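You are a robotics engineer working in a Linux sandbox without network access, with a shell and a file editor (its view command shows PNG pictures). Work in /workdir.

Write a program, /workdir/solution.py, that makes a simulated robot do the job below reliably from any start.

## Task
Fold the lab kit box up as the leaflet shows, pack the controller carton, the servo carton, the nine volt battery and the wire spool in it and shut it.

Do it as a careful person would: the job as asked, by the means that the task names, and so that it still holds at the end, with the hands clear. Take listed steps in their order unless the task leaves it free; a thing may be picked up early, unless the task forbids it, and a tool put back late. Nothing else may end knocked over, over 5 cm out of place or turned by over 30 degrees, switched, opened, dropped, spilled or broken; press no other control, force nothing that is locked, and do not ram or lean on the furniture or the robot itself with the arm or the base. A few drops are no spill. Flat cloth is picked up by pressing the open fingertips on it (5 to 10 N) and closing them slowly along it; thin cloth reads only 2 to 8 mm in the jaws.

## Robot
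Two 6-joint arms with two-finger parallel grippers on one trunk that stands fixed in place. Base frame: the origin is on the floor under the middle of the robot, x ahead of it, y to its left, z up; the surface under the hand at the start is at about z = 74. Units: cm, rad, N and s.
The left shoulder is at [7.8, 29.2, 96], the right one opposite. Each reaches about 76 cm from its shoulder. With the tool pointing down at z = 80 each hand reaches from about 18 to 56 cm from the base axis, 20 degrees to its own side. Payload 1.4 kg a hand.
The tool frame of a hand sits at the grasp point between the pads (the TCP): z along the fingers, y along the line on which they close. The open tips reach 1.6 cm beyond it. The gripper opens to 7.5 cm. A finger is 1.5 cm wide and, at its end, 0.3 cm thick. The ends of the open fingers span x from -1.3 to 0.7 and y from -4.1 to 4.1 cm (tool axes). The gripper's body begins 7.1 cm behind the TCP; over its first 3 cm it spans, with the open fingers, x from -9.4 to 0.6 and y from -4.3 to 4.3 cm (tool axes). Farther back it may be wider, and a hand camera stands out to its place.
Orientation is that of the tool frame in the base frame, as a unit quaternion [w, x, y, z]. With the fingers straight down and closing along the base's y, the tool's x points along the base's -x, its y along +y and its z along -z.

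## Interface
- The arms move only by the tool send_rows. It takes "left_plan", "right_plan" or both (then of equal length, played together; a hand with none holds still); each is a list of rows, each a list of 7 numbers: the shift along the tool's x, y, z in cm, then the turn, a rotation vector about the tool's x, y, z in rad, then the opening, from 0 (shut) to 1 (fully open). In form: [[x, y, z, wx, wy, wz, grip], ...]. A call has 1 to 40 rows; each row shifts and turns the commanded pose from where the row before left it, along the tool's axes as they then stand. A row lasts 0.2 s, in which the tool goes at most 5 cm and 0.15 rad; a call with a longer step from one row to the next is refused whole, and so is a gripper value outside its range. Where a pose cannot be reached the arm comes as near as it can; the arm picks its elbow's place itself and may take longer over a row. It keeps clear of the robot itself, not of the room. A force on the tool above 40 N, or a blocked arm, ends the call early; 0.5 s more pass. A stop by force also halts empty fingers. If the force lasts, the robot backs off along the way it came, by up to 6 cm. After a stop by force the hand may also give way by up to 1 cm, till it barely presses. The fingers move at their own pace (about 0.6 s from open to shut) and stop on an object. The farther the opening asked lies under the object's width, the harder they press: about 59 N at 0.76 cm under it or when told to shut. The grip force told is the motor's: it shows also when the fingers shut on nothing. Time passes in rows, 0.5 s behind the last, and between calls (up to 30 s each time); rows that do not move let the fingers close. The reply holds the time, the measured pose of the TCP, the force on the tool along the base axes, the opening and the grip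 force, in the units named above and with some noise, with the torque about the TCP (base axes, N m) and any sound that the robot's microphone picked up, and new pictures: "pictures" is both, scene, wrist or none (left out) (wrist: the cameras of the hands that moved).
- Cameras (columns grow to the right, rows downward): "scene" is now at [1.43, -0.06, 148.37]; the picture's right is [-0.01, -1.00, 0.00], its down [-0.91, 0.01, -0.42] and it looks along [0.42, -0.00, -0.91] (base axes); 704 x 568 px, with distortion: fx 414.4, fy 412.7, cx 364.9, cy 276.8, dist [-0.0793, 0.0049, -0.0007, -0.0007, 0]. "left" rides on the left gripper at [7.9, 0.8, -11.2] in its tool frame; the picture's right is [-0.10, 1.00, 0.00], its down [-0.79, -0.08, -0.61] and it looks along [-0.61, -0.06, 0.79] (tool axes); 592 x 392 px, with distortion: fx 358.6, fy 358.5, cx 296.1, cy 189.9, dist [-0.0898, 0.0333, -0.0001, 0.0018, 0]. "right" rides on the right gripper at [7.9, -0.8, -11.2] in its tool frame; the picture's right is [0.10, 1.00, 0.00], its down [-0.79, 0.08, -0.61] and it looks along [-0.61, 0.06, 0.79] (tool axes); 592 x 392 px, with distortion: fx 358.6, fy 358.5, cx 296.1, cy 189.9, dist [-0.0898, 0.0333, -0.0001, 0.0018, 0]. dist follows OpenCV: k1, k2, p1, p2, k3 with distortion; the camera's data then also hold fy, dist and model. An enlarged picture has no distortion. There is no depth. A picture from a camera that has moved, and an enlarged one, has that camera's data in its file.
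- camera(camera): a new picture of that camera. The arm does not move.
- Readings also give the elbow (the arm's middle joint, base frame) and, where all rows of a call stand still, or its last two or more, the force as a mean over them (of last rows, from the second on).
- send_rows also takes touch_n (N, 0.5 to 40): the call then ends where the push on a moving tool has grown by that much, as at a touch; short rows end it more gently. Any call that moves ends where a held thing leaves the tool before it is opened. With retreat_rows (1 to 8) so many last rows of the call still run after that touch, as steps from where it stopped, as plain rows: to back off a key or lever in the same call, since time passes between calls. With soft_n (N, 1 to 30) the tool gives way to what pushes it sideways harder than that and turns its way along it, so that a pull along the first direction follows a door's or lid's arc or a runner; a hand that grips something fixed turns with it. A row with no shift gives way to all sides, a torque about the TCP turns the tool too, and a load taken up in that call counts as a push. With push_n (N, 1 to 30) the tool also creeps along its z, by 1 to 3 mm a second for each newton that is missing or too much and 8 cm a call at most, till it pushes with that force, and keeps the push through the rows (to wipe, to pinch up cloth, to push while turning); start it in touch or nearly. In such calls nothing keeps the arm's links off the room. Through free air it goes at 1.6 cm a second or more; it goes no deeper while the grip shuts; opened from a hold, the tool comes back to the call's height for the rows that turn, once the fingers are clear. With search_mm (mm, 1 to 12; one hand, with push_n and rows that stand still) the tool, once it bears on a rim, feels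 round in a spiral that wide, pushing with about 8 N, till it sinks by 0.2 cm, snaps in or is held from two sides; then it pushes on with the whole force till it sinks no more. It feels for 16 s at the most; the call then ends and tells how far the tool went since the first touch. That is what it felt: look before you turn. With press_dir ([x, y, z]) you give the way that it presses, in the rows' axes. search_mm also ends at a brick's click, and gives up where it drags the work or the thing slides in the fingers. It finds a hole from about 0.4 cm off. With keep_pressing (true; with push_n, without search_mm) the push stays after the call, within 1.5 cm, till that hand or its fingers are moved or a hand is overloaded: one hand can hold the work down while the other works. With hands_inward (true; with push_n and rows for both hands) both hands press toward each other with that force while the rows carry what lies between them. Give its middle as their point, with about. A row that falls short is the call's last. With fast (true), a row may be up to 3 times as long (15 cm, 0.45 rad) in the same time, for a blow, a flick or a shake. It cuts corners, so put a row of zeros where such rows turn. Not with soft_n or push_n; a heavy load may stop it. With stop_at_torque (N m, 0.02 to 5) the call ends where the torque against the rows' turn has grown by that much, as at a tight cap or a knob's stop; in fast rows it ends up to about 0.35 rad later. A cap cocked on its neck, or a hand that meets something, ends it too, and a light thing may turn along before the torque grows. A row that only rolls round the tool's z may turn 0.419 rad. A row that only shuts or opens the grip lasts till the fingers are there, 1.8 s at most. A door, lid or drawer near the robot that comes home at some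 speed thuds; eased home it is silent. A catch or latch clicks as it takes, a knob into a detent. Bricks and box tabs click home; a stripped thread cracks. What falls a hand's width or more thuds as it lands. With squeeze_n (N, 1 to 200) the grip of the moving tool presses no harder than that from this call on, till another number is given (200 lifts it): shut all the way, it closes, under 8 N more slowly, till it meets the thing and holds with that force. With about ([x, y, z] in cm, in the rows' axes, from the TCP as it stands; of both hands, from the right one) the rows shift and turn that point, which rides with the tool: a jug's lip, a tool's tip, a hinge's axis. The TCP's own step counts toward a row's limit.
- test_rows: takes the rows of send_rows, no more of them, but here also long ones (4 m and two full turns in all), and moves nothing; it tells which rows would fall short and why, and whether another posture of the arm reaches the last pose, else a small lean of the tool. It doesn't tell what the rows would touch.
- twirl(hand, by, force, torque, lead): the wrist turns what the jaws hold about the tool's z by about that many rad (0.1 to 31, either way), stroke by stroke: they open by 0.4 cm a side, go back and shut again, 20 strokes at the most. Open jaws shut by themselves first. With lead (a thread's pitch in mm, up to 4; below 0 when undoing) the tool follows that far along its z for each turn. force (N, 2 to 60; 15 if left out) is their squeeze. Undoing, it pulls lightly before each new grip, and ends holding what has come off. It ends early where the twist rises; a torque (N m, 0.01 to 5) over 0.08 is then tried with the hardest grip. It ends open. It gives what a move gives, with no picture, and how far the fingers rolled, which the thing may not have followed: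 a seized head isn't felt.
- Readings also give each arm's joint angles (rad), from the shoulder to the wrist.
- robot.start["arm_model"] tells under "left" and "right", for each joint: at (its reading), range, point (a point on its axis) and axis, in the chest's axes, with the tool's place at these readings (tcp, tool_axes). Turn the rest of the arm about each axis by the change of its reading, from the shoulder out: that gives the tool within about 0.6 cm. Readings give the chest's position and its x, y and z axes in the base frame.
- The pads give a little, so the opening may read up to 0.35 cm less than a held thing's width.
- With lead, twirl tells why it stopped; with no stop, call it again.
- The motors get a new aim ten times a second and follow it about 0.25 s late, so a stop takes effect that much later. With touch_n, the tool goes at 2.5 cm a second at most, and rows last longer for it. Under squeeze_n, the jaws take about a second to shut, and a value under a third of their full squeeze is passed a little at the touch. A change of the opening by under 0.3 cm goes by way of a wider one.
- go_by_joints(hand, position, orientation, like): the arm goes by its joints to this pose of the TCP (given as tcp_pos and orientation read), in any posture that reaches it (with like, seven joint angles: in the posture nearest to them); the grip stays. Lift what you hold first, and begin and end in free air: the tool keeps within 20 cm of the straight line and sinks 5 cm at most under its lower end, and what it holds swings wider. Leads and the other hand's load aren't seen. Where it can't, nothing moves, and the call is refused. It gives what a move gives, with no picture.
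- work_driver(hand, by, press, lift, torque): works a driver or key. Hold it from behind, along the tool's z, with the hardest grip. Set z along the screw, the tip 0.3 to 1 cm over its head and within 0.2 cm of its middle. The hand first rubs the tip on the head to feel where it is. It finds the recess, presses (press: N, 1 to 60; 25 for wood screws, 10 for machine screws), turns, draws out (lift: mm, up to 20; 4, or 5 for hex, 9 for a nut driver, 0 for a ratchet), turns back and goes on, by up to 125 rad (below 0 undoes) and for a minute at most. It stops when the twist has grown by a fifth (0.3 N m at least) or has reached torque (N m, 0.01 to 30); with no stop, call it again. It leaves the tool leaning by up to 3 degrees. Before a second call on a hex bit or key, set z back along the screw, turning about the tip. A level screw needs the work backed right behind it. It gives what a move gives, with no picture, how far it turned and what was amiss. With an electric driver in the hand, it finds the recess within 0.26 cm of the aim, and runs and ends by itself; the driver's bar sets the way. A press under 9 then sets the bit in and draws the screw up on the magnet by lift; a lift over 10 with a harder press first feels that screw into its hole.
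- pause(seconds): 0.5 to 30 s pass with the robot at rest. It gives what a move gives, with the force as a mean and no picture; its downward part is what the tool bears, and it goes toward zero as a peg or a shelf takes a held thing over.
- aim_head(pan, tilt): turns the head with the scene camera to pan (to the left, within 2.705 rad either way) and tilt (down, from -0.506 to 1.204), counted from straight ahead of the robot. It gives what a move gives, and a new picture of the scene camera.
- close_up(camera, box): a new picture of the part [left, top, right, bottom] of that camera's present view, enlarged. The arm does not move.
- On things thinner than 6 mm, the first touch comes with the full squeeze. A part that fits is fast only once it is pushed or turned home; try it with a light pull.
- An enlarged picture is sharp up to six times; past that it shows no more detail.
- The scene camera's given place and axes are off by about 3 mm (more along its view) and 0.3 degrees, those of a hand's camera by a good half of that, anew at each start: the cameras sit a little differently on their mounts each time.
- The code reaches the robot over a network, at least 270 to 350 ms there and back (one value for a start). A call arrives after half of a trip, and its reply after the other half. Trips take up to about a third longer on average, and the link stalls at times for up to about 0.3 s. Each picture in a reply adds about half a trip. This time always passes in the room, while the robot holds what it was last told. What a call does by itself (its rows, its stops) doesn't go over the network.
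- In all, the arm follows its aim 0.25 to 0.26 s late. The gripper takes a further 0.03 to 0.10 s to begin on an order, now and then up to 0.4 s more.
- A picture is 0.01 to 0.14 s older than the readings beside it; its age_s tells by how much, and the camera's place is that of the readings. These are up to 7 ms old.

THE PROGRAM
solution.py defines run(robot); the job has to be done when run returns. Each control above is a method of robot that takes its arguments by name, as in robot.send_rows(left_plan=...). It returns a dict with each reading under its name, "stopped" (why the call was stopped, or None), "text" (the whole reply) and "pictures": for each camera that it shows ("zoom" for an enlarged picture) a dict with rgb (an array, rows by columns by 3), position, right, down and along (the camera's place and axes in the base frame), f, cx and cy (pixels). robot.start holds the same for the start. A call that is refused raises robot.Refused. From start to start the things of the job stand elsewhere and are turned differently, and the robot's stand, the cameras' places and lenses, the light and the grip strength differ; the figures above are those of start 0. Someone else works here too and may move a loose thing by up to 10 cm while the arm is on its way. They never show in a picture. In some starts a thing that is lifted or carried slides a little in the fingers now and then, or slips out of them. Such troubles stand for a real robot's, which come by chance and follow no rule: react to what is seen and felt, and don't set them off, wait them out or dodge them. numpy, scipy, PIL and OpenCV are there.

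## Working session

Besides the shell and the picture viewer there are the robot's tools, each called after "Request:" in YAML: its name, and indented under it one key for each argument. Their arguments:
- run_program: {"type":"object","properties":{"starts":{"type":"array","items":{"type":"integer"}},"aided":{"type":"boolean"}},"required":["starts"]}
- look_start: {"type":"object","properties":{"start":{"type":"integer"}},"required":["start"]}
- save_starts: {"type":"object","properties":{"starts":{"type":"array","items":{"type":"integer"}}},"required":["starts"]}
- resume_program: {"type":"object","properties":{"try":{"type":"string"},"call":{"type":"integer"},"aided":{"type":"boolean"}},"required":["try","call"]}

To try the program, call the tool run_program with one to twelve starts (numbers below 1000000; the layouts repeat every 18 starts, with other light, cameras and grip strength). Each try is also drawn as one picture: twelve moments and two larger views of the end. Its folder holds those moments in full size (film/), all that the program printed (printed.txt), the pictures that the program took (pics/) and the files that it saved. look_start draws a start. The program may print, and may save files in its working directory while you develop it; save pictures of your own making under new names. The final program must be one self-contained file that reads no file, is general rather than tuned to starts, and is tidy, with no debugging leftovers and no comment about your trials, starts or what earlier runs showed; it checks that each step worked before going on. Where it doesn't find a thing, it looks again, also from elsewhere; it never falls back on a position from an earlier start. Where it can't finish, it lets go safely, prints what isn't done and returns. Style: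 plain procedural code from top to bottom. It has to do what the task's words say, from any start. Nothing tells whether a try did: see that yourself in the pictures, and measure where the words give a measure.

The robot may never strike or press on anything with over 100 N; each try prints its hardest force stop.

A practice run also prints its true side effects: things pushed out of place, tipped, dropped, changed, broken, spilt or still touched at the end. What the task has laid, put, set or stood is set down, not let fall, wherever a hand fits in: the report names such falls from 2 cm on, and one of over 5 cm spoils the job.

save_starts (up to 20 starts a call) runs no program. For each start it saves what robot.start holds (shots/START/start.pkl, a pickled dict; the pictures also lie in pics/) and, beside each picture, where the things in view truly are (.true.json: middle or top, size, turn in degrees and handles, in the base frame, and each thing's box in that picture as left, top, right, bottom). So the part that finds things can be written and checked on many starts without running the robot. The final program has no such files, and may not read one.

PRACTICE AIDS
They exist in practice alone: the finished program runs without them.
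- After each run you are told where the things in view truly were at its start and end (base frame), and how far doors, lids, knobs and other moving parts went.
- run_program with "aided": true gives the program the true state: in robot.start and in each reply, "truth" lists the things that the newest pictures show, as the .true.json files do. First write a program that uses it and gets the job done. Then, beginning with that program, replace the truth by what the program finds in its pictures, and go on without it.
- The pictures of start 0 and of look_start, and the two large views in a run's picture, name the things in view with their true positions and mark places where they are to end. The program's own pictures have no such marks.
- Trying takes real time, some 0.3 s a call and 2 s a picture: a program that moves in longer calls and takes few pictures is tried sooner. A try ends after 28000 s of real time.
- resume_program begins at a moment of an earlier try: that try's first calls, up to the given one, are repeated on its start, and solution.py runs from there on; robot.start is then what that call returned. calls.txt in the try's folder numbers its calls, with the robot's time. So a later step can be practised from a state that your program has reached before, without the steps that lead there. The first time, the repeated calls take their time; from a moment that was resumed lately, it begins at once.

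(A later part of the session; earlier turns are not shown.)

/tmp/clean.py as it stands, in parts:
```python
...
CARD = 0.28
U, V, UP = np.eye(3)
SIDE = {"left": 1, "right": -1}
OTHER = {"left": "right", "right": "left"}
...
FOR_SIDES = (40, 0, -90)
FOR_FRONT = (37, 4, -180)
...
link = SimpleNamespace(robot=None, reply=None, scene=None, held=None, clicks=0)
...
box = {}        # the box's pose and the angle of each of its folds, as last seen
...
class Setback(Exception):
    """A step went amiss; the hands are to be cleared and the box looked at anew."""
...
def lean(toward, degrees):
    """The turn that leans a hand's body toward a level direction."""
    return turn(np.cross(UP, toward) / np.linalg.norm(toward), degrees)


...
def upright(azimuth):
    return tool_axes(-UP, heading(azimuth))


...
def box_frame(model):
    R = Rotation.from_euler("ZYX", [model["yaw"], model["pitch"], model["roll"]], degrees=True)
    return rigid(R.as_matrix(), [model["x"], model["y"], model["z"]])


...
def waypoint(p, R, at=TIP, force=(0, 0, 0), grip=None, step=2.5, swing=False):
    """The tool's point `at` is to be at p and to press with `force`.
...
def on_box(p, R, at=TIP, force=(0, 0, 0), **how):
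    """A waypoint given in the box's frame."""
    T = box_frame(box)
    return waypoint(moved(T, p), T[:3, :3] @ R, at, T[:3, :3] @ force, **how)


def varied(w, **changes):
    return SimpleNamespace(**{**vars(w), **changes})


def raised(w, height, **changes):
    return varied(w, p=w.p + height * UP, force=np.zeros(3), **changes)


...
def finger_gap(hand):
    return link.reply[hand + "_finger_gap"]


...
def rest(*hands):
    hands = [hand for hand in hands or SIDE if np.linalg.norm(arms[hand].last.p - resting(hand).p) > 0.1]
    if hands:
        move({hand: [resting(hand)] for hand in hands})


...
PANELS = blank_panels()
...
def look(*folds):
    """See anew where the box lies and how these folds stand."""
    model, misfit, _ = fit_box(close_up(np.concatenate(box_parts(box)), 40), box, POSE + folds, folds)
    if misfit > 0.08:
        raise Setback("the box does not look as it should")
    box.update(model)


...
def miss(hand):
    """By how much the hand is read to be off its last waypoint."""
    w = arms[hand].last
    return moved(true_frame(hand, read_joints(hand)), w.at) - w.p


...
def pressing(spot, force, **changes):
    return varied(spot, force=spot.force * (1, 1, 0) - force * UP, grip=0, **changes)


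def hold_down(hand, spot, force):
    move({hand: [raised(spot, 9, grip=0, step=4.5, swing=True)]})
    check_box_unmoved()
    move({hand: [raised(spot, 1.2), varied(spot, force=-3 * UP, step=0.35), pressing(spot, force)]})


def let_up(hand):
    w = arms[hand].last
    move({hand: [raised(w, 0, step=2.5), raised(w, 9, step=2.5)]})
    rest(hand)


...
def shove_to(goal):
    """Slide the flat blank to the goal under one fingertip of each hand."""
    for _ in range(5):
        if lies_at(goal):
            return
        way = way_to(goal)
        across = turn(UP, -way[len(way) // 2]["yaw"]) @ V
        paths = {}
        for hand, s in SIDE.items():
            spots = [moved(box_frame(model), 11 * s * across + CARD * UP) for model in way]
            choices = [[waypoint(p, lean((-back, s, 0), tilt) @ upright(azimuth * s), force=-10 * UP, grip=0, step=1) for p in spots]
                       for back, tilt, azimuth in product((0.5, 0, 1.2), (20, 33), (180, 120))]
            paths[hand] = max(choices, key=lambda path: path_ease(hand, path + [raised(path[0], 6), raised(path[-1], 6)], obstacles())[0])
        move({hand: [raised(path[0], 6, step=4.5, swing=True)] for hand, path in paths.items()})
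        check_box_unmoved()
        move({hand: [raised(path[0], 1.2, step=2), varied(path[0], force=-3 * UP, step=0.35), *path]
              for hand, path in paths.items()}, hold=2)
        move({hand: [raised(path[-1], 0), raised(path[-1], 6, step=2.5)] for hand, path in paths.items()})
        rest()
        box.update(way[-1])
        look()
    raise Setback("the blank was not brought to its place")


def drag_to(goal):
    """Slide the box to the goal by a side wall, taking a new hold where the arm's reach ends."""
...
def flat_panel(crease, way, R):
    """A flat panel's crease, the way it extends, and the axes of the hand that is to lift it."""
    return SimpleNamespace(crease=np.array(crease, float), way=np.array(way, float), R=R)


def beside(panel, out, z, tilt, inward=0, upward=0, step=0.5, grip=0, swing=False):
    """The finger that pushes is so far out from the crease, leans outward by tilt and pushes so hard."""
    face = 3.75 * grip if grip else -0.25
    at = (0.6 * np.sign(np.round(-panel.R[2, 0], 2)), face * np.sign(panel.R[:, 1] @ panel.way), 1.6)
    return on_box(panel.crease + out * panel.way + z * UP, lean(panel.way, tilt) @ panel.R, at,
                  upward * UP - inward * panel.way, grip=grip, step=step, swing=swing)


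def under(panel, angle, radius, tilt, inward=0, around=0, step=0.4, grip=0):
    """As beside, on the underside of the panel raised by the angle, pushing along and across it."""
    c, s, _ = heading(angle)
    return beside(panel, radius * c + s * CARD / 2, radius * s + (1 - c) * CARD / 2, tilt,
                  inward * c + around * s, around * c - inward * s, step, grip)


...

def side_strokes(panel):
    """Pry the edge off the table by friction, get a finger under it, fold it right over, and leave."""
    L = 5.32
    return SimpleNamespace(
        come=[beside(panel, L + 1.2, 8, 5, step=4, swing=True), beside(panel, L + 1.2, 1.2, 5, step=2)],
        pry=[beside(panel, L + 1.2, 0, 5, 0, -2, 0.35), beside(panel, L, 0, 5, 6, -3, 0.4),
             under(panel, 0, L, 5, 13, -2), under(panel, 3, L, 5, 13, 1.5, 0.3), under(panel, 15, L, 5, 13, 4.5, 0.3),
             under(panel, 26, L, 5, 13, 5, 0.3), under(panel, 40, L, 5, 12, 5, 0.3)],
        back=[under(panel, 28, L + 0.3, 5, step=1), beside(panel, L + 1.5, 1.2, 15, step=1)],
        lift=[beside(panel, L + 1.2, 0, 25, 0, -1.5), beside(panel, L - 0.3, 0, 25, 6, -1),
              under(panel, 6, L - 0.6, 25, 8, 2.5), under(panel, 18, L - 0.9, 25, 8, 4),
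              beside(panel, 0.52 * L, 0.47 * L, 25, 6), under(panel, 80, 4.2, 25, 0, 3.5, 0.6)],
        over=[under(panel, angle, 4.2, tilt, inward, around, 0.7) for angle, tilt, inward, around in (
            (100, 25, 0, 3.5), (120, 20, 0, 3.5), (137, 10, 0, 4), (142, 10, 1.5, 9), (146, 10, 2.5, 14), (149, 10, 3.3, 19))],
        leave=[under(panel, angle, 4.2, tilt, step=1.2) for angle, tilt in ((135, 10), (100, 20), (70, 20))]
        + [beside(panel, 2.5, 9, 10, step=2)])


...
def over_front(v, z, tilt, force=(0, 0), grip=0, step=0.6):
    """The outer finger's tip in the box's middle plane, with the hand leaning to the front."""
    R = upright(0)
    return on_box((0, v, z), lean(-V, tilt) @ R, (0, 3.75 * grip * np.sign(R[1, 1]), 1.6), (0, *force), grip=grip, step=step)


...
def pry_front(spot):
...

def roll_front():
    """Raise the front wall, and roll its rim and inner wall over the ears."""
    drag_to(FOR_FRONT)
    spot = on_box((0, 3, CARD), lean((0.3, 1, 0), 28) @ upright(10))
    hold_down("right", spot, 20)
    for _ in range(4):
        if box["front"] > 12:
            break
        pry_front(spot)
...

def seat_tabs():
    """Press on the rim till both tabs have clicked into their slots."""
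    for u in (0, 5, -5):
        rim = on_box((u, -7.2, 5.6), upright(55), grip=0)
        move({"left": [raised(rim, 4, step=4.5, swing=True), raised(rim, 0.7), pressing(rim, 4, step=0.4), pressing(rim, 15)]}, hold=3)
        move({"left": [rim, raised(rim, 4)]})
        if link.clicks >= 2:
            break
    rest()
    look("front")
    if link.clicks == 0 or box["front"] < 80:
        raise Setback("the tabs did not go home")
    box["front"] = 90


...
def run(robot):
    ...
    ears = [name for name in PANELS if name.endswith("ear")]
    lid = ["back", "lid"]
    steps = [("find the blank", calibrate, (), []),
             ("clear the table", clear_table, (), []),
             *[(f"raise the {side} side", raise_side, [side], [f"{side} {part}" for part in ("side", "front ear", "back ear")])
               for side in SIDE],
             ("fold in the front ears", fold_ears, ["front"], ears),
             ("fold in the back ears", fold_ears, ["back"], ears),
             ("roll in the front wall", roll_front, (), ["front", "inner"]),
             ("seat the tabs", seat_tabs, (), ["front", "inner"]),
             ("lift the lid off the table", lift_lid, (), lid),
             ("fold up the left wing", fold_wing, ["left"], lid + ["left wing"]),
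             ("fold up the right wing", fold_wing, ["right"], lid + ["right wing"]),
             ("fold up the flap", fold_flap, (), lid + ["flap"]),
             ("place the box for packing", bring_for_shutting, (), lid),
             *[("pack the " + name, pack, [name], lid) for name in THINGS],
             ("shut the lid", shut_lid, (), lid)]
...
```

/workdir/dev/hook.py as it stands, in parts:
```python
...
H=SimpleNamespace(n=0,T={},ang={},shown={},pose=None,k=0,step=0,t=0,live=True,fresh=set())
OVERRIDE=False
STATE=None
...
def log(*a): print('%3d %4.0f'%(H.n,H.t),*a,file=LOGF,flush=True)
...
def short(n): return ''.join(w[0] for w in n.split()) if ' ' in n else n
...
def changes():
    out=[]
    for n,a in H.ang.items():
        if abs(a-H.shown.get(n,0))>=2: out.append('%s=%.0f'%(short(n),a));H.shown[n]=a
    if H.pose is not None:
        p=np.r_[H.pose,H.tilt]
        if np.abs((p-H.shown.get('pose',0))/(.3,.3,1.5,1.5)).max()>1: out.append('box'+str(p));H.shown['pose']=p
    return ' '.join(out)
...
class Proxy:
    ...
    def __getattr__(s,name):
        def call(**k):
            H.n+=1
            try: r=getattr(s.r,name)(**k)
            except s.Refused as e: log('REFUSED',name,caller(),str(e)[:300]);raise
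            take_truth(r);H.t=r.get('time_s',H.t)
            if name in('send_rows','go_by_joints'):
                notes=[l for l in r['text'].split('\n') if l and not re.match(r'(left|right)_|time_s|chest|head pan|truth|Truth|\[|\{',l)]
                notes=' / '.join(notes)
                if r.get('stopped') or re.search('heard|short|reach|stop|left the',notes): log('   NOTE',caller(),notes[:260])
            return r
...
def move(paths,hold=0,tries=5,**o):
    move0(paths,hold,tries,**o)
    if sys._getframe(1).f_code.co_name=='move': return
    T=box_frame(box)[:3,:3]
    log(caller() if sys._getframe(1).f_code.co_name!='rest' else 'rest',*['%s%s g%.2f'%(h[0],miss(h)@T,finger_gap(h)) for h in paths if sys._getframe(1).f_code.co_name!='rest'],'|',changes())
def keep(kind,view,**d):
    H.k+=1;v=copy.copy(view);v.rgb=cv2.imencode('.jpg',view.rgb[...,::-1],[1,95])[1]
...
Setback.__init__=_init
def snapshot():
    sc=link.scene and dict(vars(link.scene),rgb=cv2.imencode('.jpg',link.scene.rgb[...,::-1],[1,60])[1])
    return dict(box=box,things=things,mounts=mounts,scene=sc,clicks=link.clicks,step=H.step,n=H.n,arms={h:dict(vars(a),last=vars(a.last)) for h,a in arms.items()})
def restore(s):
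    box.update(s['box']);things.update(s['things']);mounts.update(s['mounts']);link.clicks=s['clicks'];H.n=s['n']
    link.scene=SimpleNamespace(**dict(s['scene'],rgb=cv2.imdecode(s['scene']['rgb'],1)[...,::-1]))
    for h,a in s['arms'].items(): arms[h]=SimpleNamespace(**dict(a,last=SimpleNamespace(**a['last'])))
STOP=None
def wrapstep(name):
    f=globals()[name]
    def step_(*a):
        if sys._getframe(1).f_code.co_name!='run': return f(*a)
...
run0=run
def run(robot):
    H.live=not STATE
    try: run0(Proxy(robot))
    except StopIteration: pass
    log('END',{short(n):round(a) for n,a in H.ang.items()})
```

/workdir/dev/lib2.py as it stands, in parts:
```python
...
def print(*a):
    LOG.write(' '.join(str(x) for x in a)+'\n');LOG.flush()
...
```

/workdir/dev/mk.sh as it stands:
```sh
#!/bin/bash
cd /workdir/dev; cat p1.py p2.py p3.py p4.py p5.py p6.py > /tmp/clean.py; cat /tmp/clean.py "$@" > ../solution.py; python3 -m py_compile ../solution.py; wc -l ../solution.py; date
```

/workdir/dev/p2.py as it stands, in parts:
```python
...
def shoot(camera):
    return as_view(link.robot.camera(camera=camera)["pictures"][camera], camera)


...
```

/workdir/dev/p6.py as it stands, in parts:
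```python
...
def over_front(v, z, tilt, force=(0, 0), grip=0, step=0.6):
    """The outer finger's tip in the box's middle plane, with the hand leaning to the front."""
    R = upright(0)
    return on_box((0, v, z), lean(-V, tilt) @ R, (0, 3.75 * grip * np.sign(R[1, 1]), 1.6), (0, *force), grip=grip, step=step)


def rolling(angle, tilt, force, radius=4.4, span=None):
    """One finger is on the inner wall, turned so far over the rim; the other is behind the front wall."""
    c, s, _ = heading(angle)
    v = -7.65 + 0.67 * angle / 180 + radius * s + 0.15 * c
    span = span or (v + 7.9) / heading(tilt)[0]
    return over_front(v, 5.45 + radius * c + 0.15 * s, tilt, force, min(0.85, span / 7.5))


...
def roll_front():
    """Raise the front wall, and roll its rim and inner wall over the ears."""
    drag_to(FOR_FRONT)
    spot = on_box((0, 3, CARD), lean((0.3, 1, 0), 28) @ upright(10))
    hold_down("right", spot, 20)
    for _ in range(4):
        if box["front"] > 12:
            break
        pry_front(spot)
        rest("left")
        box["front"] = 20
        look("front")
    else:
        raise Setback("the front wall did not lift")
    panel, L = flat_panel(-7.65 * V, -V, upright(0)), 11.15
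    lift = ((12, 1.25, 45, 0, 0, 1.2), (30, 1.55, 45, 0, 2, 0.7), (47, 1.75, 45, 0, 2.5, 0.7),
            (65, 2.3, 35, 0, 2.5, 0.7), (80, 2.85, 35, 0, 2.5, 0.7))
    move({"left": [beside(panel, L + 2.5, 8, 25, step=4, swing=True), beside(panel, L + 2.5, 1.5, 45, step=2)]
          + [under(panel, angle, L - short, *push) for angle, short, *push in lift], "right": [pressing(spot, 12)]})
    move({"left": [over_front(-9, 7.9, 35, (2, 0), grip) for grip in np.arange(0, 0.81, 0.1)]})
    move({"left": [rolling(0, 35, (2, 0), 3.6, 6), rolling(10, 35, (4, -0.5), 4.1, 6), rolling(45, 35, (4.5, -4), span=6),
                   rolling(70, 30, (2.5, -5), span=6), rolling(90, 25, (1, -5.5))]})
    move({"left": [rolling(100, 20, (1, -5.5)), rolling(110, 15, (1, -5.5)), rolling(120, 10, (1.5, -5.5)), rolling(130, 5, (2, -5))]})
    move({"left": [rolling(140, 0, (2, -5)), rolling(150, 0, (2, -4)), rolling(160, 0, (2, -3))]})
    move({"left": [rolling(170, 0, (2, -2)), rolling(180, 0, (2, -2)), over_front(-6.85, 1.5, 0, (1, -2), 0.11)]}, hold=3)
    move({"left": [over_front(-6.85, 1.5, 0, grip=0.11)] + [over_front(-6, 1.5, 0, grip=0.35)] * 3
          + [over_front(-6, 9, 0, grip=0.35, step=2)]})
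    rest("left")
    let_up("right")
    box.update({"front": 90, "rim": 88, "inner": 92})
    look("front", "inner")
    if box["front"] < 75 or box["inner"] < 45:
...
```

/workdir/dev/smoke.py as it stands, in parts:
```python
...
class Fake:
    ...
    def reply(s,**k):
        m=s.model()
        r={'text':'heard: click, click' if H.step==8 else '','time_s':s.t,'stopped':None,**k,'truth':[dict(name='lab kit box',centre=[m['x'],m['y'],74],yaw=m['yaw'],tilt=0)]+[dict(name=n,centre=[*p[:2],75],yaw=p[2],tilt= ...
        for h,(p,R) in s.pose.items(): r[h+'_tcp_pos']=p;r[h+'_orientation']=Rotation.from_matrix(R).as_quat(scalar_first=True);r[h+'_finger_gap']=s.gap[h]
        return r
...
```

View /tmp/a.png

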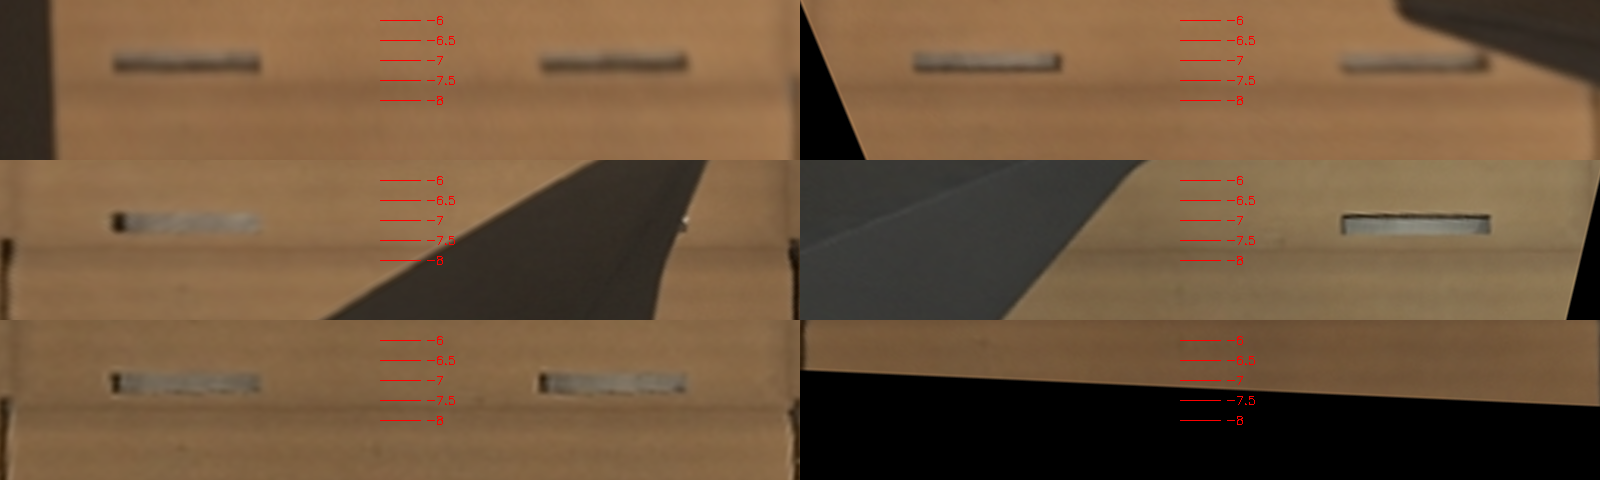

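```bash
cd /workdir/dev; python3 - <<'E'
s=open('hook.py').read()
s=s.replace("""    T=box_frame(box)[:3,:3]
""","""    T=box_frame(box)[:3,:3]
    if H.step>2: pickle.dump(dict(snapshot(False),held=link.held),open('mv_%03d.pkl'%H.n,'wb'))
""")
s=s.replace("""def snapshot():
    sc=link.scene and dict(vars(link.scene),rgb=cv2.imencode('.jpg',link.scene.rgb[...,::-1],[1,60])[1])""","""def snapshot(full=True):
    sc=link.scene and dict(vars(link.scene),rgb=cv2.imencode('.jpg',link.scene.rgb[...,::-1]*np.uint8(full),[1,60])[1])""")
s=s.replace("STOP=None\n","STOP=None\nEXP=None\nFINE=2\n").replace("abs(a-H.shown.get(n,0))>=2: out.append('%s=%.0f'%(short(n),a))","abs(a-H.shown.get(n,0))>=FINE: out.append(('%s=%.0f' if FINE>1 else '%s=%.1f')%(short(n),a))")
s=s.replace("""    try: run0(Proxy(robot))
""","""    if EXP:
        link.robot,link.reply=Proxy(robot),robot.start;restore(STATE);H.step=STATE['step'];H.live=True;EXP();return
    try: run0(Proxy(robot))
""")
s=s.replace("'%s%s g%.2f'%(h[0],miss(h)@T,finger_gap(h))","'%s%s g%.2f'%(h[0],miss(h)@T,finger_gap(h))+(' N%.0f'%link.reply[h+'_grip_force'])*(FINE<1)")
s=s.replace("""notes=' / '.join(notes)""","""notes=' / '.join(l for l in notes if 'joints allow' not in l)""")
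open('hook.py','w').write(s)
E
cat > state.py <<'E'
"""state.py file.pkl -> /tmp/state.py"""
import sys,pickle,base64
b=open(sys.argv[1],'rb').read();s=pickle.loads(b);print('resume at call',s['n'],'step',s['step'])
open('/tmp/state.py','w').write("STATE=pickle.loads(base64.b64decode(%r))\n"%base64.b64encode(b))
E
python3 - <<'E'
s=open('/workdir/dev/p6.py').read()
a=s.index('''    move({"left": [rolling(140, 0, (2, -5))''');b=s.index('''    rest("left")
    let_up("right")
    box.update({"front": 90''')
s=s[:a]+'''    finish_roll()
'''+s[b:]
open('/workdir/dev/p6.py','w').write(s)
E
cat > /tmp/x.py <<'E'
FINE=.25;STOP=7;OVERRIDE=True
def finish_roll():
    move({"left": [rolling(140, 0, (2, -5)), rolling(150, 0, (2, -3))]})
    shoot('scene')
    move({"left": [rolling(160, 0, (2, -1)),rolling(170, 0, (2, 0))]})
    move({"left": [over_front(-6.85, 1.5, 0, (1, 0), 0.11)]}, hold=3)
    P=lambda F,z=1.5:over_front(-7.3,z,0,(0,F),0)
    move({"left": [P(0)]}, hold=4)
    move({"left": [P(-10)]}, hold=4)
    for n in (25,15,10,6):
        move({"left": [P(-10)]}, hold=5,squeeze_n=n)
    move({"left": [P(-15)]}, hold=5)
    move({"left": [P(0)]})
    move({"left": [over_front(-6, 1.5, 0, grip=0.35)] * 3},squeeze_n=200)
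    move({"left": [over_front(-6, 9, 0, grip=0.35, step=2)]})
E
python3 state.py ../runs/064_start17/ck_07.pkl; sed -n '188,190p' ../runs/064_start17/calls.txt; ./mk.sh hook.py /tmp/state.py /tmp/x.py
```

```text
resume at call 189 step 7
188 535.0 s send_rows
189 535.3 s close_up
190 543.3 s send_rows
1630 ../solution.py
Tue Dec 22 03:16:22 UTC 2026
```

Request:
resume_program:
  try: "064_start17"
  call: 189
  aided: true

```text
start 17: the program ran to its end; ended at 811 s after 100 calls; force stops 2, the hardest at 43 N; side effects: none; picture: runs/065_start17/film.png
truly, at the start (base frame, cm): lab kit box middle [42.3, 5.2, 74.1], turned -85.0 degrees; controller carton middle [34.1, 37.4, 75.0], turned 147.0 degrees; lab kit box inside top [42.5, 5.3, 74.3], turned -85.0 degrees; servo carton middle [45.9, 29.2, 75.0], turned 92.0 degrees; nine volt battery middle [34.3, -15.4, 74.8], turned 24.0 degrees; wire spool middle [43.7, -24.8, 75.0], turned -83.0 degrees; lab kit box right front ear middle [33.2, -7.9, 74.1], turned to -0.0 degrees (shut 90.0, open 0.0); lab kit box right side middle [43.4, -7.0, 74.1], turned to 0.0 degrees (shut 90.0, open 0.0); lab kit box front wall middle [32.0, 4.3, 74.1], turned to -0.0 degrees (shut 90.0, open 0.0); lab kit box wall top middle [29.0, 4.0, 74.1], turned to -0.0 degrees (shut 90.0, open 0.0); lab kit box inner wall middle [26.1, 3.8, 74.1], turned to -0.0 degrees (shut 90.0, open 0.0); lab kit box right back ear middle [53.6, -6.1, 74.1], turned to 0.0 degrees (shut 90.0, open 0.0); lab kit box left front ear middle [31.0, 16.6, 74.1], turned to -0.0 degrees (shut 90.0, open 0.0); lab kit box back wall middle [52.6, 6.2, 74.1], turned to -0.0 degrees (shut 90.0, open 0.0); lab kit box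 left side middle [41.2, 17.5, 74.1], turned to 0.0 degrees (shut 90.0, open 0.0); lab kit box right lid wing middle [63.7, -4.1, 74.1], turned to 0.0 degrees (shut 90.0, open 0.0)
truly, at the end (base frame, cm): lab kit box middle [36.4, 2.4, 74.2], turned -179.0 degrees; controller carton middle [34.1, 37.4, 75.0], turned 147.0 degrees; lab kit box inside top [36.4, 2.2, 74.3], turned -179.0 degrees; servo carton middle [43.1, 46.1, 75.0], turned 95.0 degrees; nine volt battery middle [42.9, -40.3, 74.8], turned 23.0 degrees; wire spool middle [31.0, -40.7, 75.0], turned -83.0 degrees; lab kit box lid flap middle [36.8, -27.1, 74.2], turned to 0.0 degrees (shut 90.0, open 0.0); lab kit box right lid wing middle [25.5, -18.2, 74.2], turned to 0.2 degrees (shut 90.0, open 0.0); lab kit box lid middle [36.7, -17.7, 74.2], turned to -0.0 degrees (shut 90.0, open 0.0); lab kit box wall top middle [36.2, 13.9, 77.8], turned to 95.0 degrees (shut 90.0, open 0.0); lab kit box inner wall middle [36.2, 11.8, 79.8], turned to 1.5 degrees (shut 90.0, open 0.0); lab kit box right front ear middle [23.9, 12.5, 74.4], turned to 0.6 degrees (shut 90.0, open 0.0); lab kit box front wall middle [36.2, 12.1, 75.8], turned to 39.4 degrees (shut 90.0, open 0.0); lab kit box left lid wing middle [47.9, -17.9, 74.2], turned to 0.0 degrees (shut 90.0, open 0.0); lab kit box right back ear middle [24.2, -8.0, 74.4], turned to 1.0 degrees (shut 90.0, open 0.0); box leaflet middle [66.2, 51.4, 87.3], turned -69.0 degrees
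truly, parts that move: lab kit box right front ear turns from 90 (shut) to 0 (open) degrees: -0 at the start, -0 to 1.2 on the way, 0.6 at the end; lab kit box right side turns from 90 (shut) to 0 (open) degrees: 0 at the start, 0 to 5.3 on the way, 5.1 at the end; lab kit box front wall turns from 90 (shut) to 0 (open) degrees: -0 at the start, -0 to 91.8 on the way, 39.4 at the end; lab kit box wall top turns from 90 (shut) to 0 (open) degrees: -0 at the start, -0.2 to 158 on the way, 95 at the end; lab kit box inner wall turns from 90 (shut) to 0 (open) degrees: -0 at the start, -0.1 to 13.5 on the way, 1.5 at the end; lab kit box right back ear turns from 90 (shut) to 0 (open) degrees: 0 at the start, 0 to 1.1 on the way, 1 at the end; lab kit box left front ear turns from 90 (shut) to 0 (open) degrees: -0 at the start, -75.6 to 0.3 on the way, -42 at the end; lab kit box back wall turns from 90 (shut) to 0 (open) degrees: -0 at the start, -0 to 0.5 on the way, 0 at the end
the box has moved
the front wall did not lift
the front wall did not stay rolled in
the front wall did not stay rolled in
Not done: roll in the front wall, seat the tabs, lift the lid off the table, fold up the left wing, fold up the right wing, fold up the flap, place the box for packing, pack the controller carton, pack the servo carton, pack the nine volt battery, pack the wire spool, shut the lid
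```

```bash
cd /workdir/runs; cut -c1-220 065_start17/log.txt | tail -42
```

```text
266  768 roll_front:1220 l[ 0.1 -0.6 -0.8] g5.56 N0 | front=35.5 rim=156.1 inner=5.1
267  770    NOTE roll_front:1222 stops so far: 2, the hardest at 43 N
267  770 roll_front:1222 l[ 0.1  0.6 -0.3] g4.01 N0 | front=39.1 rim=157.9 inner=7.2
268  772    NOTE finish_roll:1618 stops so far: 2, the hardest at 43 N
268  772 finish_roll:1618 l[-0.1  1.1  0. ] g2.86 N0 | front=46.3 inner=7.9
270  773    NOTE finish_roll:1620 stops so far: 2, the hardest at 43 N
270  773 finish_roll:1620 l[-0.2  1.6  0.3] g1.57 N0 | front=48.6 inner=6.9
271  775    NOTE finish_roll:1621 stops so far: 2, the hardest at 43 N
271  775 finish_roll:1621 l[-0.2  1.4  0.2] g0.84 N0 | front=46.3 rim=156.7 inner=6.0
272  777    NOTE finish_roll:1623 stops so far: 2, the hardest at 43 N
272  777 finish_roll:1623 l[-0.1  0.9  0.1] g0.00 N39 | front=45.6 inner=5.5
273  779    NOTE finish_roll:1624 stops so far: 2, the hardest at 43 N
273  779 finish_roll:1624 l[-0.2  0.6 -0.6] g0.00 N39 | front=49.7 inner=13.4
274  781    NOTE finish_roll:1626 stops so far: 2, the hardest at 43 N
274  781 finish_roll:1626 l[-0.2  0.6 -0.6] g0.00 N38 | 
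275  783    NOTE finish_roll:1626 stops so far: 2, the hardest at 43 N
275  783 finish_roll:1626 l[-0.2  0.6 -0.6] g0.00 N39 | 
276  785    NOTE finish_roll:1626 stops so far: 2, the hardest at 43 N
276  785 finish_roll:1626 l[-0.2  0.6 -0.6] g0.00 N39 | 
277  788    NOTE finish_roll:1626 stops so far: 2, the hardest at 43 N
277  788 finish_roll:1626 l[-0.2  0.5 -0.6] g0.00 N39 | 
278  790    NOTE finish_roll:1627 stops so far: 2, the hardest at 43 N
278  790 finish_roll:1627 l[-0.2  0.6 -0.7] g0.00 N39 | 
279  792    NOTE finish_roll:1628 stops so far: 2, the hardest at 43 N
279  792 finish_roll:1628 l[-0.2  0.8  0. ] g0.00 N39 | front=47.3 rim=157.5 inner=7.0
280  793    NOTE finish_roll:1629 stops so far: 2, the hardest at 43 N
280  793 finish_roll:1629 l[-0.2  1.2  0.3] g2.57 N0 | front=32.9 rim=157.1 inner=11.1
281  795    NOTE finish_roll:1630 stops so far: 2, the hardest at 43 N
281  795 finish_roll:1630 l[ 0.2 -0.  -0.1] g2.59 N0 | front=39.3 rim=95.2 inner=1.6
282  798    NOTE roll_front:1224 stops so far: 2, the hardest at 43 N
282  798 rest | 
283  800    NOTE let_up:980 stops so far: 2, the hardest at 43 N
283  800 let_up:980 r[ 0.1 -0.  -0.2] g0.00 N42 | 
284  804    NOTE let_up:981 stops so far: 2, the hardest at 43 N
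284  804 rest | 
285  804 LOOK BAD misfit 0.113 err [-3.1 -0.2  6.8] front 37/39 inner 10/2  cpu 2.7 | 
285  804 SETBACK roll_front:1229 the front wall did not stay rolled in
285  804 STEP 7 recover
286  808    NOTE anchor:370 stops so far: 2, the hardest at 43 N
287  808    NOTE anchor:370 stops so far: 2, the hardest at 43 N
289  808 LOOK BAD misfit 0.118 err [-3.2 -0.2  7.1] front 36/39 inner 12/2  cpu 2.2 | 
289  808 END {'lfe': -42, 'ls': 86, 'lbe': -41, 'rfe': 1, 'rs': 5, 'front': 39, 'rbe': 1, 'back': 0, 'rim': 95, 'inner': 2, 'lw': 0, 'lid': 0, 'flap': 0, 'rw': 0}
```

```bash
cd /workdir/dev; sed -n 21,38p st4.py | cut -c1-250; cd ../runs; grep -H " lift l\| lift r\|^left .* crack\|crack" 0[0-4]*/log.txt | cut -c1-190 | tail -24; grep -A9 "raise_side:1114" 064_start12/log.txt | grep "111[4-7]" | cut -c1-160
```

```text
class Edge:
    def __init__(s,c,d,L,R0): s.c=np.array(c,float);s.d=np.array(d,float);s.L=L;s.R0=R0
    def P(s,r,z,t,Fr=0,Fz=0,v=.5,up=0,g=.45):
        o=(.6*np.sign(np.round(-s.R0[2,0],2)),3.75*g*np.sign(s.R0[:,1]@s.d),1.6-up)
        return W(s.c+r*s.d+z*Z,lean(s.d,t)@s.R0,o,-Fr*s.d+Fz*Z,g=g,v=v)
    def arc(s,a,r,t,Fr,Ft,v=.4,**k):
        x,n=cs(a);return s.P(r*x+.14*n,r*n+.14-.14*x,t,Fr*x+Ft*n,-Fr*n+Ft*x,v,**k)
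def crack(h,E,Fr,M,o,hp,HR,tag,t=5):
    L=E.L;Ft=M/L;P=lambda *a,**k:E.P(*a,**k,g=.9);arc=lambda *a:E.arc(*a,g=.9)
    move(**{h:[dict(P(L+1.1,7,t,v=4),j=True),P(L+1.1,1,t,v=2),P(L+1.1,0,t,0,-3,.35),P(L,0,t,.7*Fr,-3,.4),P(L,0,t,Fr,-3)]},tag=tag+' in')
    move(**{h:[arc(2,L,t,Fr,.25*Ft,.3),arc(10,L,t,Fr,.7*Ft,.35),arc(22,L,t+2,Fr,Ft),arc(35,L,t+5,Fr,Ft),arc(48,L,t+9,.9*Fr,.9*Ft)],o:[W(hp,HR,F=.4*Fr*E.d-22*Z)]},hold=10,tag=tag+' lift')
def fold(h,E,Fr,M,o,hp,HR,over,Fo,tag,wait=25):
    P,arc,L=E.P,E.arc,E.L;Ft=.7*M/(L-1.2)
    crack(h,E,Fr,M,o,hp,HR,tag)
    move(**{h:[arc(33,L,14,1,0,.8,g=.9),arc(28,L+1.5,18,0,0,.8,g=.9)]+[arc(28,L+1.5,20,0,0,g=g) for g in (.8,.7,.6,.5,.45)]+[arc(27,L+.9,25,0,0,.8,up=1.2)],o:W(hp,HR,F=-12*Z)},tag=tag+' out')
    move(**{h:[arc(30,L,25,2,1,up=1.2),arc(45,L,25,2,.7*Ft,.5,up=1.2),arc(65,L,25,1,.8*Ft,.6,up=1.2),arc(80,L-1.2,25,0,Ft,.6)]},tag=tag+' up')
    move(**{h:[arc(a,L-1.2,t,0,Ft,.7) for a,t in ((100,25),(120,20),(135,15)) if a<over]+[arc(over,L-1.2,15,0,Fo or Ft,.7)]},hold=wait,tag=tag+' over')
    move(**{h:[arc(a,L-1.2,t,0,0,1.2) for a,t in ((125,15),(100,20),(70,20)) if a<over]+[P(2,8,20,v=2)]},tag=tag+' rel')
021_start17/log.txt:right lift l (-2.8,-0.4,-0.1) e(-0.3,-0.4,-0.4) F(-5,1,24) g0.0 r (13.9,0.0,1.9) e(-0.5,0.0,-0.4) F(16,-0,-2) g0.0 | (39.9,3.8,74.1) -88  rs 18.7
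021_start17/log.txt:left lift l (-13.7,0.3,2.4) e(0.7,0.3,0.1) F(-15,-1,-1) g0.0 r (2.6,-0.4,0.0) e(0.1,-0.4,-0.2) F(5,0,25) g0.0 | (39.9,3.8,74.1) -88  ls 25.0 rs 4.9
022_start17/log.txt:right lift l (-2.8,-0.4,-0.1) e(-0.3,-0.4,-0.4) F(-6,-2,24) g0.0 r (6.6,-0.1,3.9) e(-7.0,-0.1,0.5) F(1,-2,-2) g0.0 | (39.9,3.8,74.1) -88  rs 7.0
022_start17/log.txt:left lift l (-6.9,0.6,4.2) e(6.7,0.6,0.8) F(0,-1,-1) g0.0 r (2.7,-0.6,0.0) e(0.2,-0.6,-0.2) F(5,-0,25) g0.0 | (39.9,3.8,74.1) -88  rs 81.2 ls 6.5 rfe -0.9 rbe -0.9
038_start17/log.txt:front lift l (-0.1,-12.4,8.6) e(-0.1,2.5,0.0) F(-0,-1,-2) g3.4 r (0.5,3.3,0.1) e(0.5,0.3,-0.1) F(1,4,25) g0.0 | (37.0,4.3,74.1) -179  
040_start17/log.txt:front lift l (-0.2,-14.2,8.2) e(-0.2,1.0,-0.1) F(-0,-4,-0) g6.8 r (0.6,3.3,0.2) e(0.6,0.3,-0.1) F(-1,2,19) g0.0 | (37.1,4.1,74.1) -180  iw 12.3 wt 13.3 fw 39.2 rs 86.0 lf
040_start17/log.txt:   >> rlw lift left hand out of reach, approached as far as the arm can: row 1 (row 1: the arm would meet the other arm; short by 2.7 cm and 0.087 rad)
040_start17/log.txt:   >> rlw lift right hand out of reach, approached as far as the arm can: row 1 (row 1: the arm would meet the other arm; short by 0.9 cm and 0.017 rad)
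041_start17/log.txt:rlw lift l (-3.5,16.4,-0.1) e(0.5,0.4,-0.3) F(-4,-1,21) g0.0 r (7.5,23.8,4.5) e(-4.8,2.0,1.1) F(-2,1,-0) g6.8 | (35.2,4.5,74.2) -144  
041_start17/log.txt:llw lift l (3.9,16.5,0.1) e(-0.1,0.5,-0.1) F(5,-1,25) g0.0 r (-12.1,24.0,2.2) e(0.2,2.2,-1.2) F(-5,1,1) g6.8 | (40.3,4.8,74.2) 164  llw 31.7
041_start17/log.txt:lf lift l (0.4,16.3,-0.1) e(0.4,0.8,-0.3) F(3,-6,24) g0.0 r (-0.8,26.8,4.0) e(-0.8,-3.7,0.5) F(-2,-2,-1) g6.8 | (40.5,4.5,74.2) 163  
042_start17/log.txt:rlw lift l (-3.8,15.5,-0.0) e(0.2,-0.5,-0.3) F(-3,-3,18) g0.0 r (6.7,23.8,4.6) e(-5.7,2.0,1.2) F(-3,2,-2) g6.8 | (35.0,5.6,74.2) -144  
042_start17/log.txt:llw lift l (4.3,15.4,0.2) e(0.3,-0.6,-0.1) F(5,-1,21) g0.0 r (-4.8,23.5,2.6) e(7.6,1.7,-0.9) F(4,1,1) g6.7 | (39.6,5.9,74.2) 165  
042_start17/log.txt:lf lift l (0.8,15.2,0.0) e(0.8,-0.3,-0.3) F(1,-4,21) g0.0 r (-1.4,25.5,4.3) e(-1.4,-5.0,0.8) F(-1,-1,-2) g6.8 | (39.7,5.9,74.2) 165  
043_start17/log.txt:lid lift r (-0.1,14.6,22.7) e(-0.1,-0.6,-0.3) F(3,1,-2) g6.7 | (37.1,3.9,74.1) -180  
047_start17/log.txt:lid lift r (-0.6,22.5,13.7) e(-0.6,-2.5,-1.6) F(3,3,0) g3.4 | (37.1,3.9,74.1) -180  l 8.8
048_start17/log.txt:lid lift r (-0.2,28.7,10.3) e(-0.2,-0.5,-0.2) F(3,8,2) g3.5 | (37.1,3.9,74.1) -180  lf 4.3 l 21.6
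049_start17/log.txt:lid lift r (-0.1,28.7,10.3) e(-0.1,-0.5,-0.2) F(3,8,2) g3.4 |  lf 4.2 l 21.8
126  305 raise_side:1114 l[0.4 0.1 0.2] g0.00 | 
127  310 raise_side:1115 l[ 6.8 -0.5  0.2] g0.00 r[ 0.4 -0.5 -0.2] g0.01 | ls=7
128  312 raise_side:1116 l[-0.1  0.1  0.2] g0.00 | 
129  317 raise_side:1117 l[-1.1  0.1  0.5] g0.00 | ls=65
141  361 raise_side:1114 r[-0.4  0.1  0. ] g0.01 | 
142  366 raise_side:1115 r[-7.2  1.2  1.4] g0.01 l[-0.1 -0.5 -0.1] g0.00 | rs=6
143  368 raise_side:1116 r[0.1 0.2 0. ] g0.01 | 
144  373 raise_side:1117 r[1.4 0.4 0.4] g0.01 | rs=63
```

```bash
cd /workdir; ls runs/064_start17/pics | head -60 | tr '\n' ' '; cd dev; python3 - <<'E'
import cv2,numpy as np
a=cv2.imread('/workdir/start0/pics/000_left.png');print(a.shape)
cv2.imwrite('/tmp/a.png',cv2.resize(np.clip(a.astype(float)*1.8,0,255).astype(np.uint8),None,fx=1.5,fy=1.5))
E
```

```text
000_left.json 000_left.png 000_right.json 000_right.png 000_scene.json 000_scene.png 003_scene.json 003_scene.png 004_zoom.json 004_zoom.png 005_zoom.json 005_zoom.png 008_left.json 008_left.png 010_left.json 010_left.png 013_left.json 013_left.png 015_left.json 015_left.png 018_left.json 018_left.png 020_left.json 020_left.png 023_left.json 023_left.png 027_right.json 027_right.png 029_right.json 029_right.png 031_right.json 031_right.png 034_right.json 034_right.png 037_right.json 037_right.png 039_right.json 039_right.png 041_right.json 041_right.png 044_zoom.json 044_zoom.png 045_scene.json 045_scene.png 046_scene.json 046_scene.png 047_zoom.json 047_zoom.png 048_scene.json 048_scene.png 049_zoom.json 049_zoom.png 050_scene.json 050_scene.png 051_zoom.json 051_zoom.png 052_scene.json 052_scene.png 053_zoom.json 053_zoom.png (392, 592, 3)
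```

View /tmp/a.png

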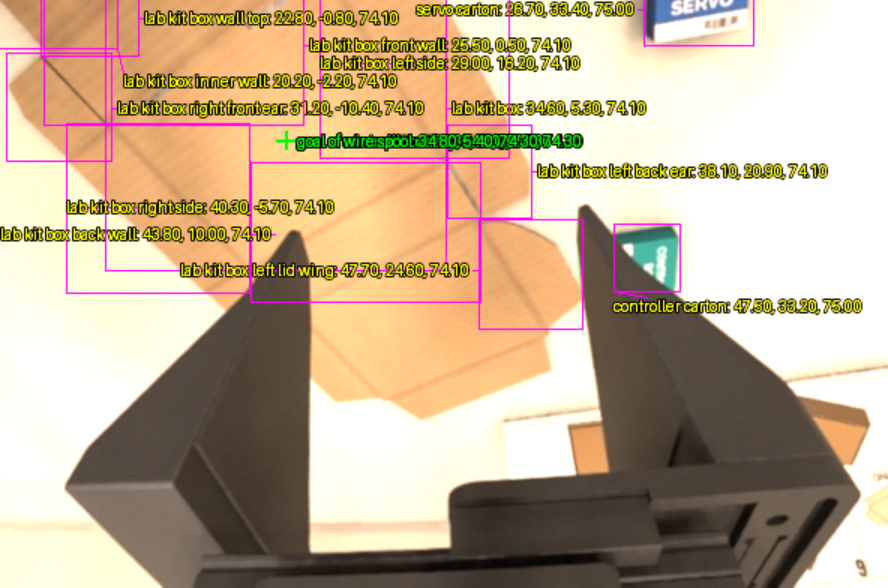

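```bash
cd /workdir/dev; python3 - <<'E'
s=open('p5.py').read()
a=s.index('def side_strokes(panel):')
s=s[:a]+'''def pry_side(hand, panel, spot):
    """Lift the edge off the table by friction, far enough that a little of the bend stays."""
    L = 5.32
    move({hand: [beside(panel, L + 1.2, 8, 5, step=4, swing=True), beside(panel, L + 1.2, 1.2, 5, step=2),
                 beside(panel, L + 1.2, 0, 5, 0, -2, 0.35), beside(panel, L, 0, 5, 6, -3, 0.4)]})
    lift = ((0, 13, -2, 0.4), (3, 13, 1.5, 0.3), (15, 13, 4.5, 0.3), (26, 13, 5, 0.3), (40, 12, 5, 0.3))
    move({hand: [under(panel, angle, L, 5, *push) for angle, *push in lift], OTHER[hand]: [spot]}, hold=3)
    move({hand: [under(panel, 28, L + 0.3, 5, step=1), beside(panel, L + 1.3, 6, 15, step=2)]})


def scoop_side(hand, panel):
    """Get one finger's pad under the raised edge and bend the side further."""
    L = 5.32
    move({hand: [beside(panel, L + 1.3, 6, 38, step=4, grip=0.6, swing=True), beside(panel, L + 1.3, 1.2, 38, step=2, grip=0.6),
                 beside(panel, L + 1.3, 0.1, 38, 0, -2.5, 0.35, 0.6), beside(panel, L - 0.3, 0.1, 38, 5, -2, 0.4, 0.6)]})
    lift = ((3, 5, 2), (15, 4, 4), (35, 3, 4), (55, 2, 4))
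    move({hand: [under(panel, angle, L - 0.5, 38, *push, 0.5, 0.6) for angle, *push in lift]}, hold=8)
    move({hand: [under(panel, 35, L - 0.4, 38, step=1, grip=0.6), beside(panel, L + 3, 8, 35, step=2, grip=0.6)]})


def raise_side(side):
    """Fold a side right over, so that it springs back to upright."""
    other, wall, ears = OTHER[side], side + " side", (side + " front ear", side + " back ear")
    if box[wall] > 70:
        return
    (drag_to if box[other + " side"] > 70 else shove_to)(FOR_SIDES)
    way = -SIDE[side] * U
    panel = flat_panel(9.65 * way, way, upright(-90))
    spot = on_box(CARD * UP - 0.5 * way, lean(-way - 0.27 * V, 34) @ upright(-90), force=5 * way - 22 * UP)
    hold_down(other, raised(spot, 0), 20)
    if box[wall] < 12:
        pry_side(side, panel, spot)
    if box[wall] < 30:
        scoop_side(side, panel)
    move({side: [beside(panel, 8, 8, 35, step=4, swing=True), beside(panel, 7, 1, 40, step=1.5)]
          + [under(panel, angle, 4.2, tilt, 0, around, 0.7) for angle, tilt, around in ((15, 40, 0), (45, 40, 3), (80, 30, 3.5))]})
    over = ((100, 25, 0, 3.5), (120, 20, 0, 3.5), (137, 10, 0, 4), (142, 10, 1.5, 9), (146, 10, 2.5, 14), (149, 10, 3.3, 19))
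    move({side: [under(panel, angle, 4.2, *push, 0.7) for angle, *push in over], other: [varied(spot, force=-12 * UP)]}, hold=35)
    move({side: [under(panel, angle, 4.2, tilt, step=1.2) for angle, tilt in ((135, 10), (100, 20), (70, 20))]
          + [beside(panel, 2.5, 9, 10, step=2)]})
    rest(side)
    let_up(other)
    box.update({wall: 93, ears[0]: -42, ears[1]: -42})
    look(wall, *ears)
    if box[wall] < 70:
        raise Setback(f"the {wall} did not stay up")
'''
s=s.replace('''            choices = [[waypoint(p, lean((-back, s, 0), tilt) @ upright(azimuth * s), force=-10 * UP, grip=0, step=1) for p in spots]
                       for back''','''            pulls = np.gradient(spots, axis=0)
            forces = 3.5 * pulls / np.linalg.norm(pulls, axis=1, keepdims=True) - 8 * UP
            choices = [[waypoint(p, lean((-back, s, 0), tilt) @ upright(azimuth * s), force=force, grip=0, step=1)
                        for p, force in zip(spots, forces)]
                       for back''')
s=s.replace('''varied(path[0], force=-3 * UP, step=0.35), *path]
              for hand''','''varied(path[0], force=-3 * UP, step=0.35), varied(path[0], force=-8 * UP), *path]
              for hand''')
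s=s.replace('''move({hand: [raised(path[-1], 0), raised(path[-1], 6, step=2.5)] for''','''move({hand: [varied(path[-1], force=path[-1].force * part) for part in (0.7, 0.4, 0.2, 0)] + [raised(path[-1], 6, step=2.5)]
              for''')
open('p5.py','w').write(s)
s=open('p6.py').read()
a=s.index('def roll_front():');b=s.index('def seat_tabs():')
s=s[:a]+'''def raise_front(spot):
    """Stand the flat front up, and start bending its top in over the ears."""
    for _ in range(4):
        if box["front"] > 10:
            break
        pry_front(spot)
        rest("left")
        box["front"] = 17
        look("front")
    else:
        raise Setback("the front wall did not lift")
    panel, L = flat_panel(-7.65 * V, -V, upright(0)), 11.15
    lift = ((12, 1.25, 45, 0, 0, 1.2), (30, 1.55, 45, 0, 2, 0.7), (47, 1.75, 45, 0, 2.5, 0.7),
            (65, 2.3, 35, 0, 2.5, 0.7), (80, 2.85, 35, 0, 2.5, 0.7))
    move({"left": [beside(panel, L + 2.5, 8, 25, step=4, swing=True), beside(panel, L + 2.5, 1.5, 45, step=2)]
          + [under(panel, angle, L - short, *push) for angle, short, *push in lift], "right": [pressing(spot, 12)]})
    move({"left": [over_front(-9, 7.9, 35, (2, 0), grip) for grip in np.arange(0, 0.81, 0.1)]})
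    move({"left": [rolling(0, 35, (2, 0), 3.6, 6), rolling(10, 35, (4, -0.5), 4.1, 6), rolling(45, 35, (4.5, -4), span=6),
                   rolling(70, 30, (2.5, -5), span=6), rolling(90, 25, (1, -5.5))]})


def catch_front(spot):
    """Stand the front up when its top is curled in already."""
    panel = flat_panel(-7.65 * V, -V, upright(0))
    move({"left": [beside(panel, 7, 10, 45, step=4, grip=1, swing=True), beside(panel, 7, 1.8, 45, step=1.5, grip=1),
                   beside(panel, 3.2, 2, 45, 2, 1, 0.7, 1), beside(panel, 1.5, 2.8, 38, 4, 1, 0.6, 1),
                   beside(panel, 0.2, 3, 30, 5, 0, 0.6, 0.9), rolling(90, 25, (3, -3))], "right": [pressing(spot, 12)]})


def roll_front():
    """Raise the front wall, and roll its rim and inner wall over the ears."""
    drag_to(FOR_FRONT)
    spot = on_box((0, 3, CARD), lean((0.3, 1, 0), 28) @ upright(10))
    hold_down("right", spot, 20)
    (catch_front if box["rim"] else raise_front)(spot)
    box.update(front=50, rim=50, inner=55)
    move({"left": [rolling(100, 20, (1, -5.5)), rolling(110, 15, (1, -5.5)), rolling(120, 10, (1.5, -5.5)), rolling(130, 5, (2, -5))]})
    finish_roll()
    rest("left")
    let_up("right")
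    look("front")
    if box["front"] < 75:
        raise Setback("the front wall did not stay rolled in")
    box.update({name: 90 for name in PANELS if name.endswith(("side", "front ear", "front"))}, rim=88, inner=92)


'''+s[b:]
s=s.replace('"""The outer finger\'s tip in','"""The inner finger\'s tip in').replace('(), ["front", "inner"]),','(), ["front"]),')
open('p6.py','w').write(s)
s=open('hook.py').read()
s=s.replace("if 'joints allow' not in l","if 'joints allow' not in l and 'stops so far' not in l")
open('hook.py','w').write(s)
E
cat > /tmp/x.py <<'E'
OVERRIDE=True
def finish_roll():
    global FINE;FINE=.25
    move({"left": [rolling(140, 0, (2, -5)), rolling(150, 0, (2, -3))]})
    move({"left": [rolling(160, 0, (2, -1)),rolling(170, 0, (2, 0))]})
    move({"left": [over_front(-6.85, 1.5, 0, (1, 0), 0.11)]}, hold=3)
    P=lambda F,z=1.5:over_front(-7.3,z,0,(0,F),0)
    move({"left": [P(0)]}, hold=4)
    move({"left": [P(-10)]}, hold=4)
    for n in (20,10,6):
        move({"left": [P(-10)]}, hold=5,squeeze_n=n)
    move({"left": [P(0)]})
    move({"left": [over_front(-6, 1.5, 0, grip=0.35)] * 3},squeeze_n=200)
    move({"left": [over_front(-6, 9, 0, grip=0.35, step=2)]})
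    FINE=2
pry_closed=pry_side
def pry_side(hand,panel,spot):
    k=(int(abs(link.robot.start['left_tcp_pos'][1])*100)+(hand=='left'))%3;log('VARIANT',k);L=5.32
    if k==0: return pry_closed(hand,panel,spot)
    g=.9 if k==1 else .6
    move({hand: [beside(panel, L + 1.2, 8, 6, step=4, grip=g,swing=True), beside(panel, L + 1.2, 1.2, 6, step=2,grip=g),
                 beside(panel, L + 1.2, 0, 6, 0, -3, 0.35,g), beside(panel, L, 0, 6, 7, -3, 0.4,g),beside(panel, L, 0, 6, 13, -3, 0.4,g)]})
    lift = ((3,6, 13, 1.5), (14,6, 13, 3.7), (25,8, 13, 4.5), (36,10, 12, 4.5)) if k==1 else ((3,4,13,1.5),(14,-3,13,3.7),(25,-10,13,4.5),(36,-16,12,4.5))
    move({hand: [under(panel, angle, L, *push,.4,g) for angle, *push in lift], OTHER[hand]: [spot]}, hold=3)
    move({hand: [under(panel, 26, L + 0.3, 5, step=1,grip=g), beside(panel, L + 1.3, 6, 15, step=2,grip=g)]})
E
./mk.sh hook.py /tmp/x.py; cp /tmp/clean.py /tmp/c0.py; echo "def finish_roll(): pass" >> /tmp/clean.py; SHORT=1 python3 dry.py 3 9 11 5
```

```text
1661 ../solution.py
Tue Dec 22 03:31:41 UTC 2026
== layout 3
   sim 297 s, 75 calls, cpu 29
== layout 9
   sim 291 s, 75 calls, cpu 24
== layout 11
   sim 280 s, 69 calls, cpu 34
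   ! carry:906<carry:69 r leeway j3 0.02
== layout 5
   sim 312 s, 81 calls, cpu 30
```

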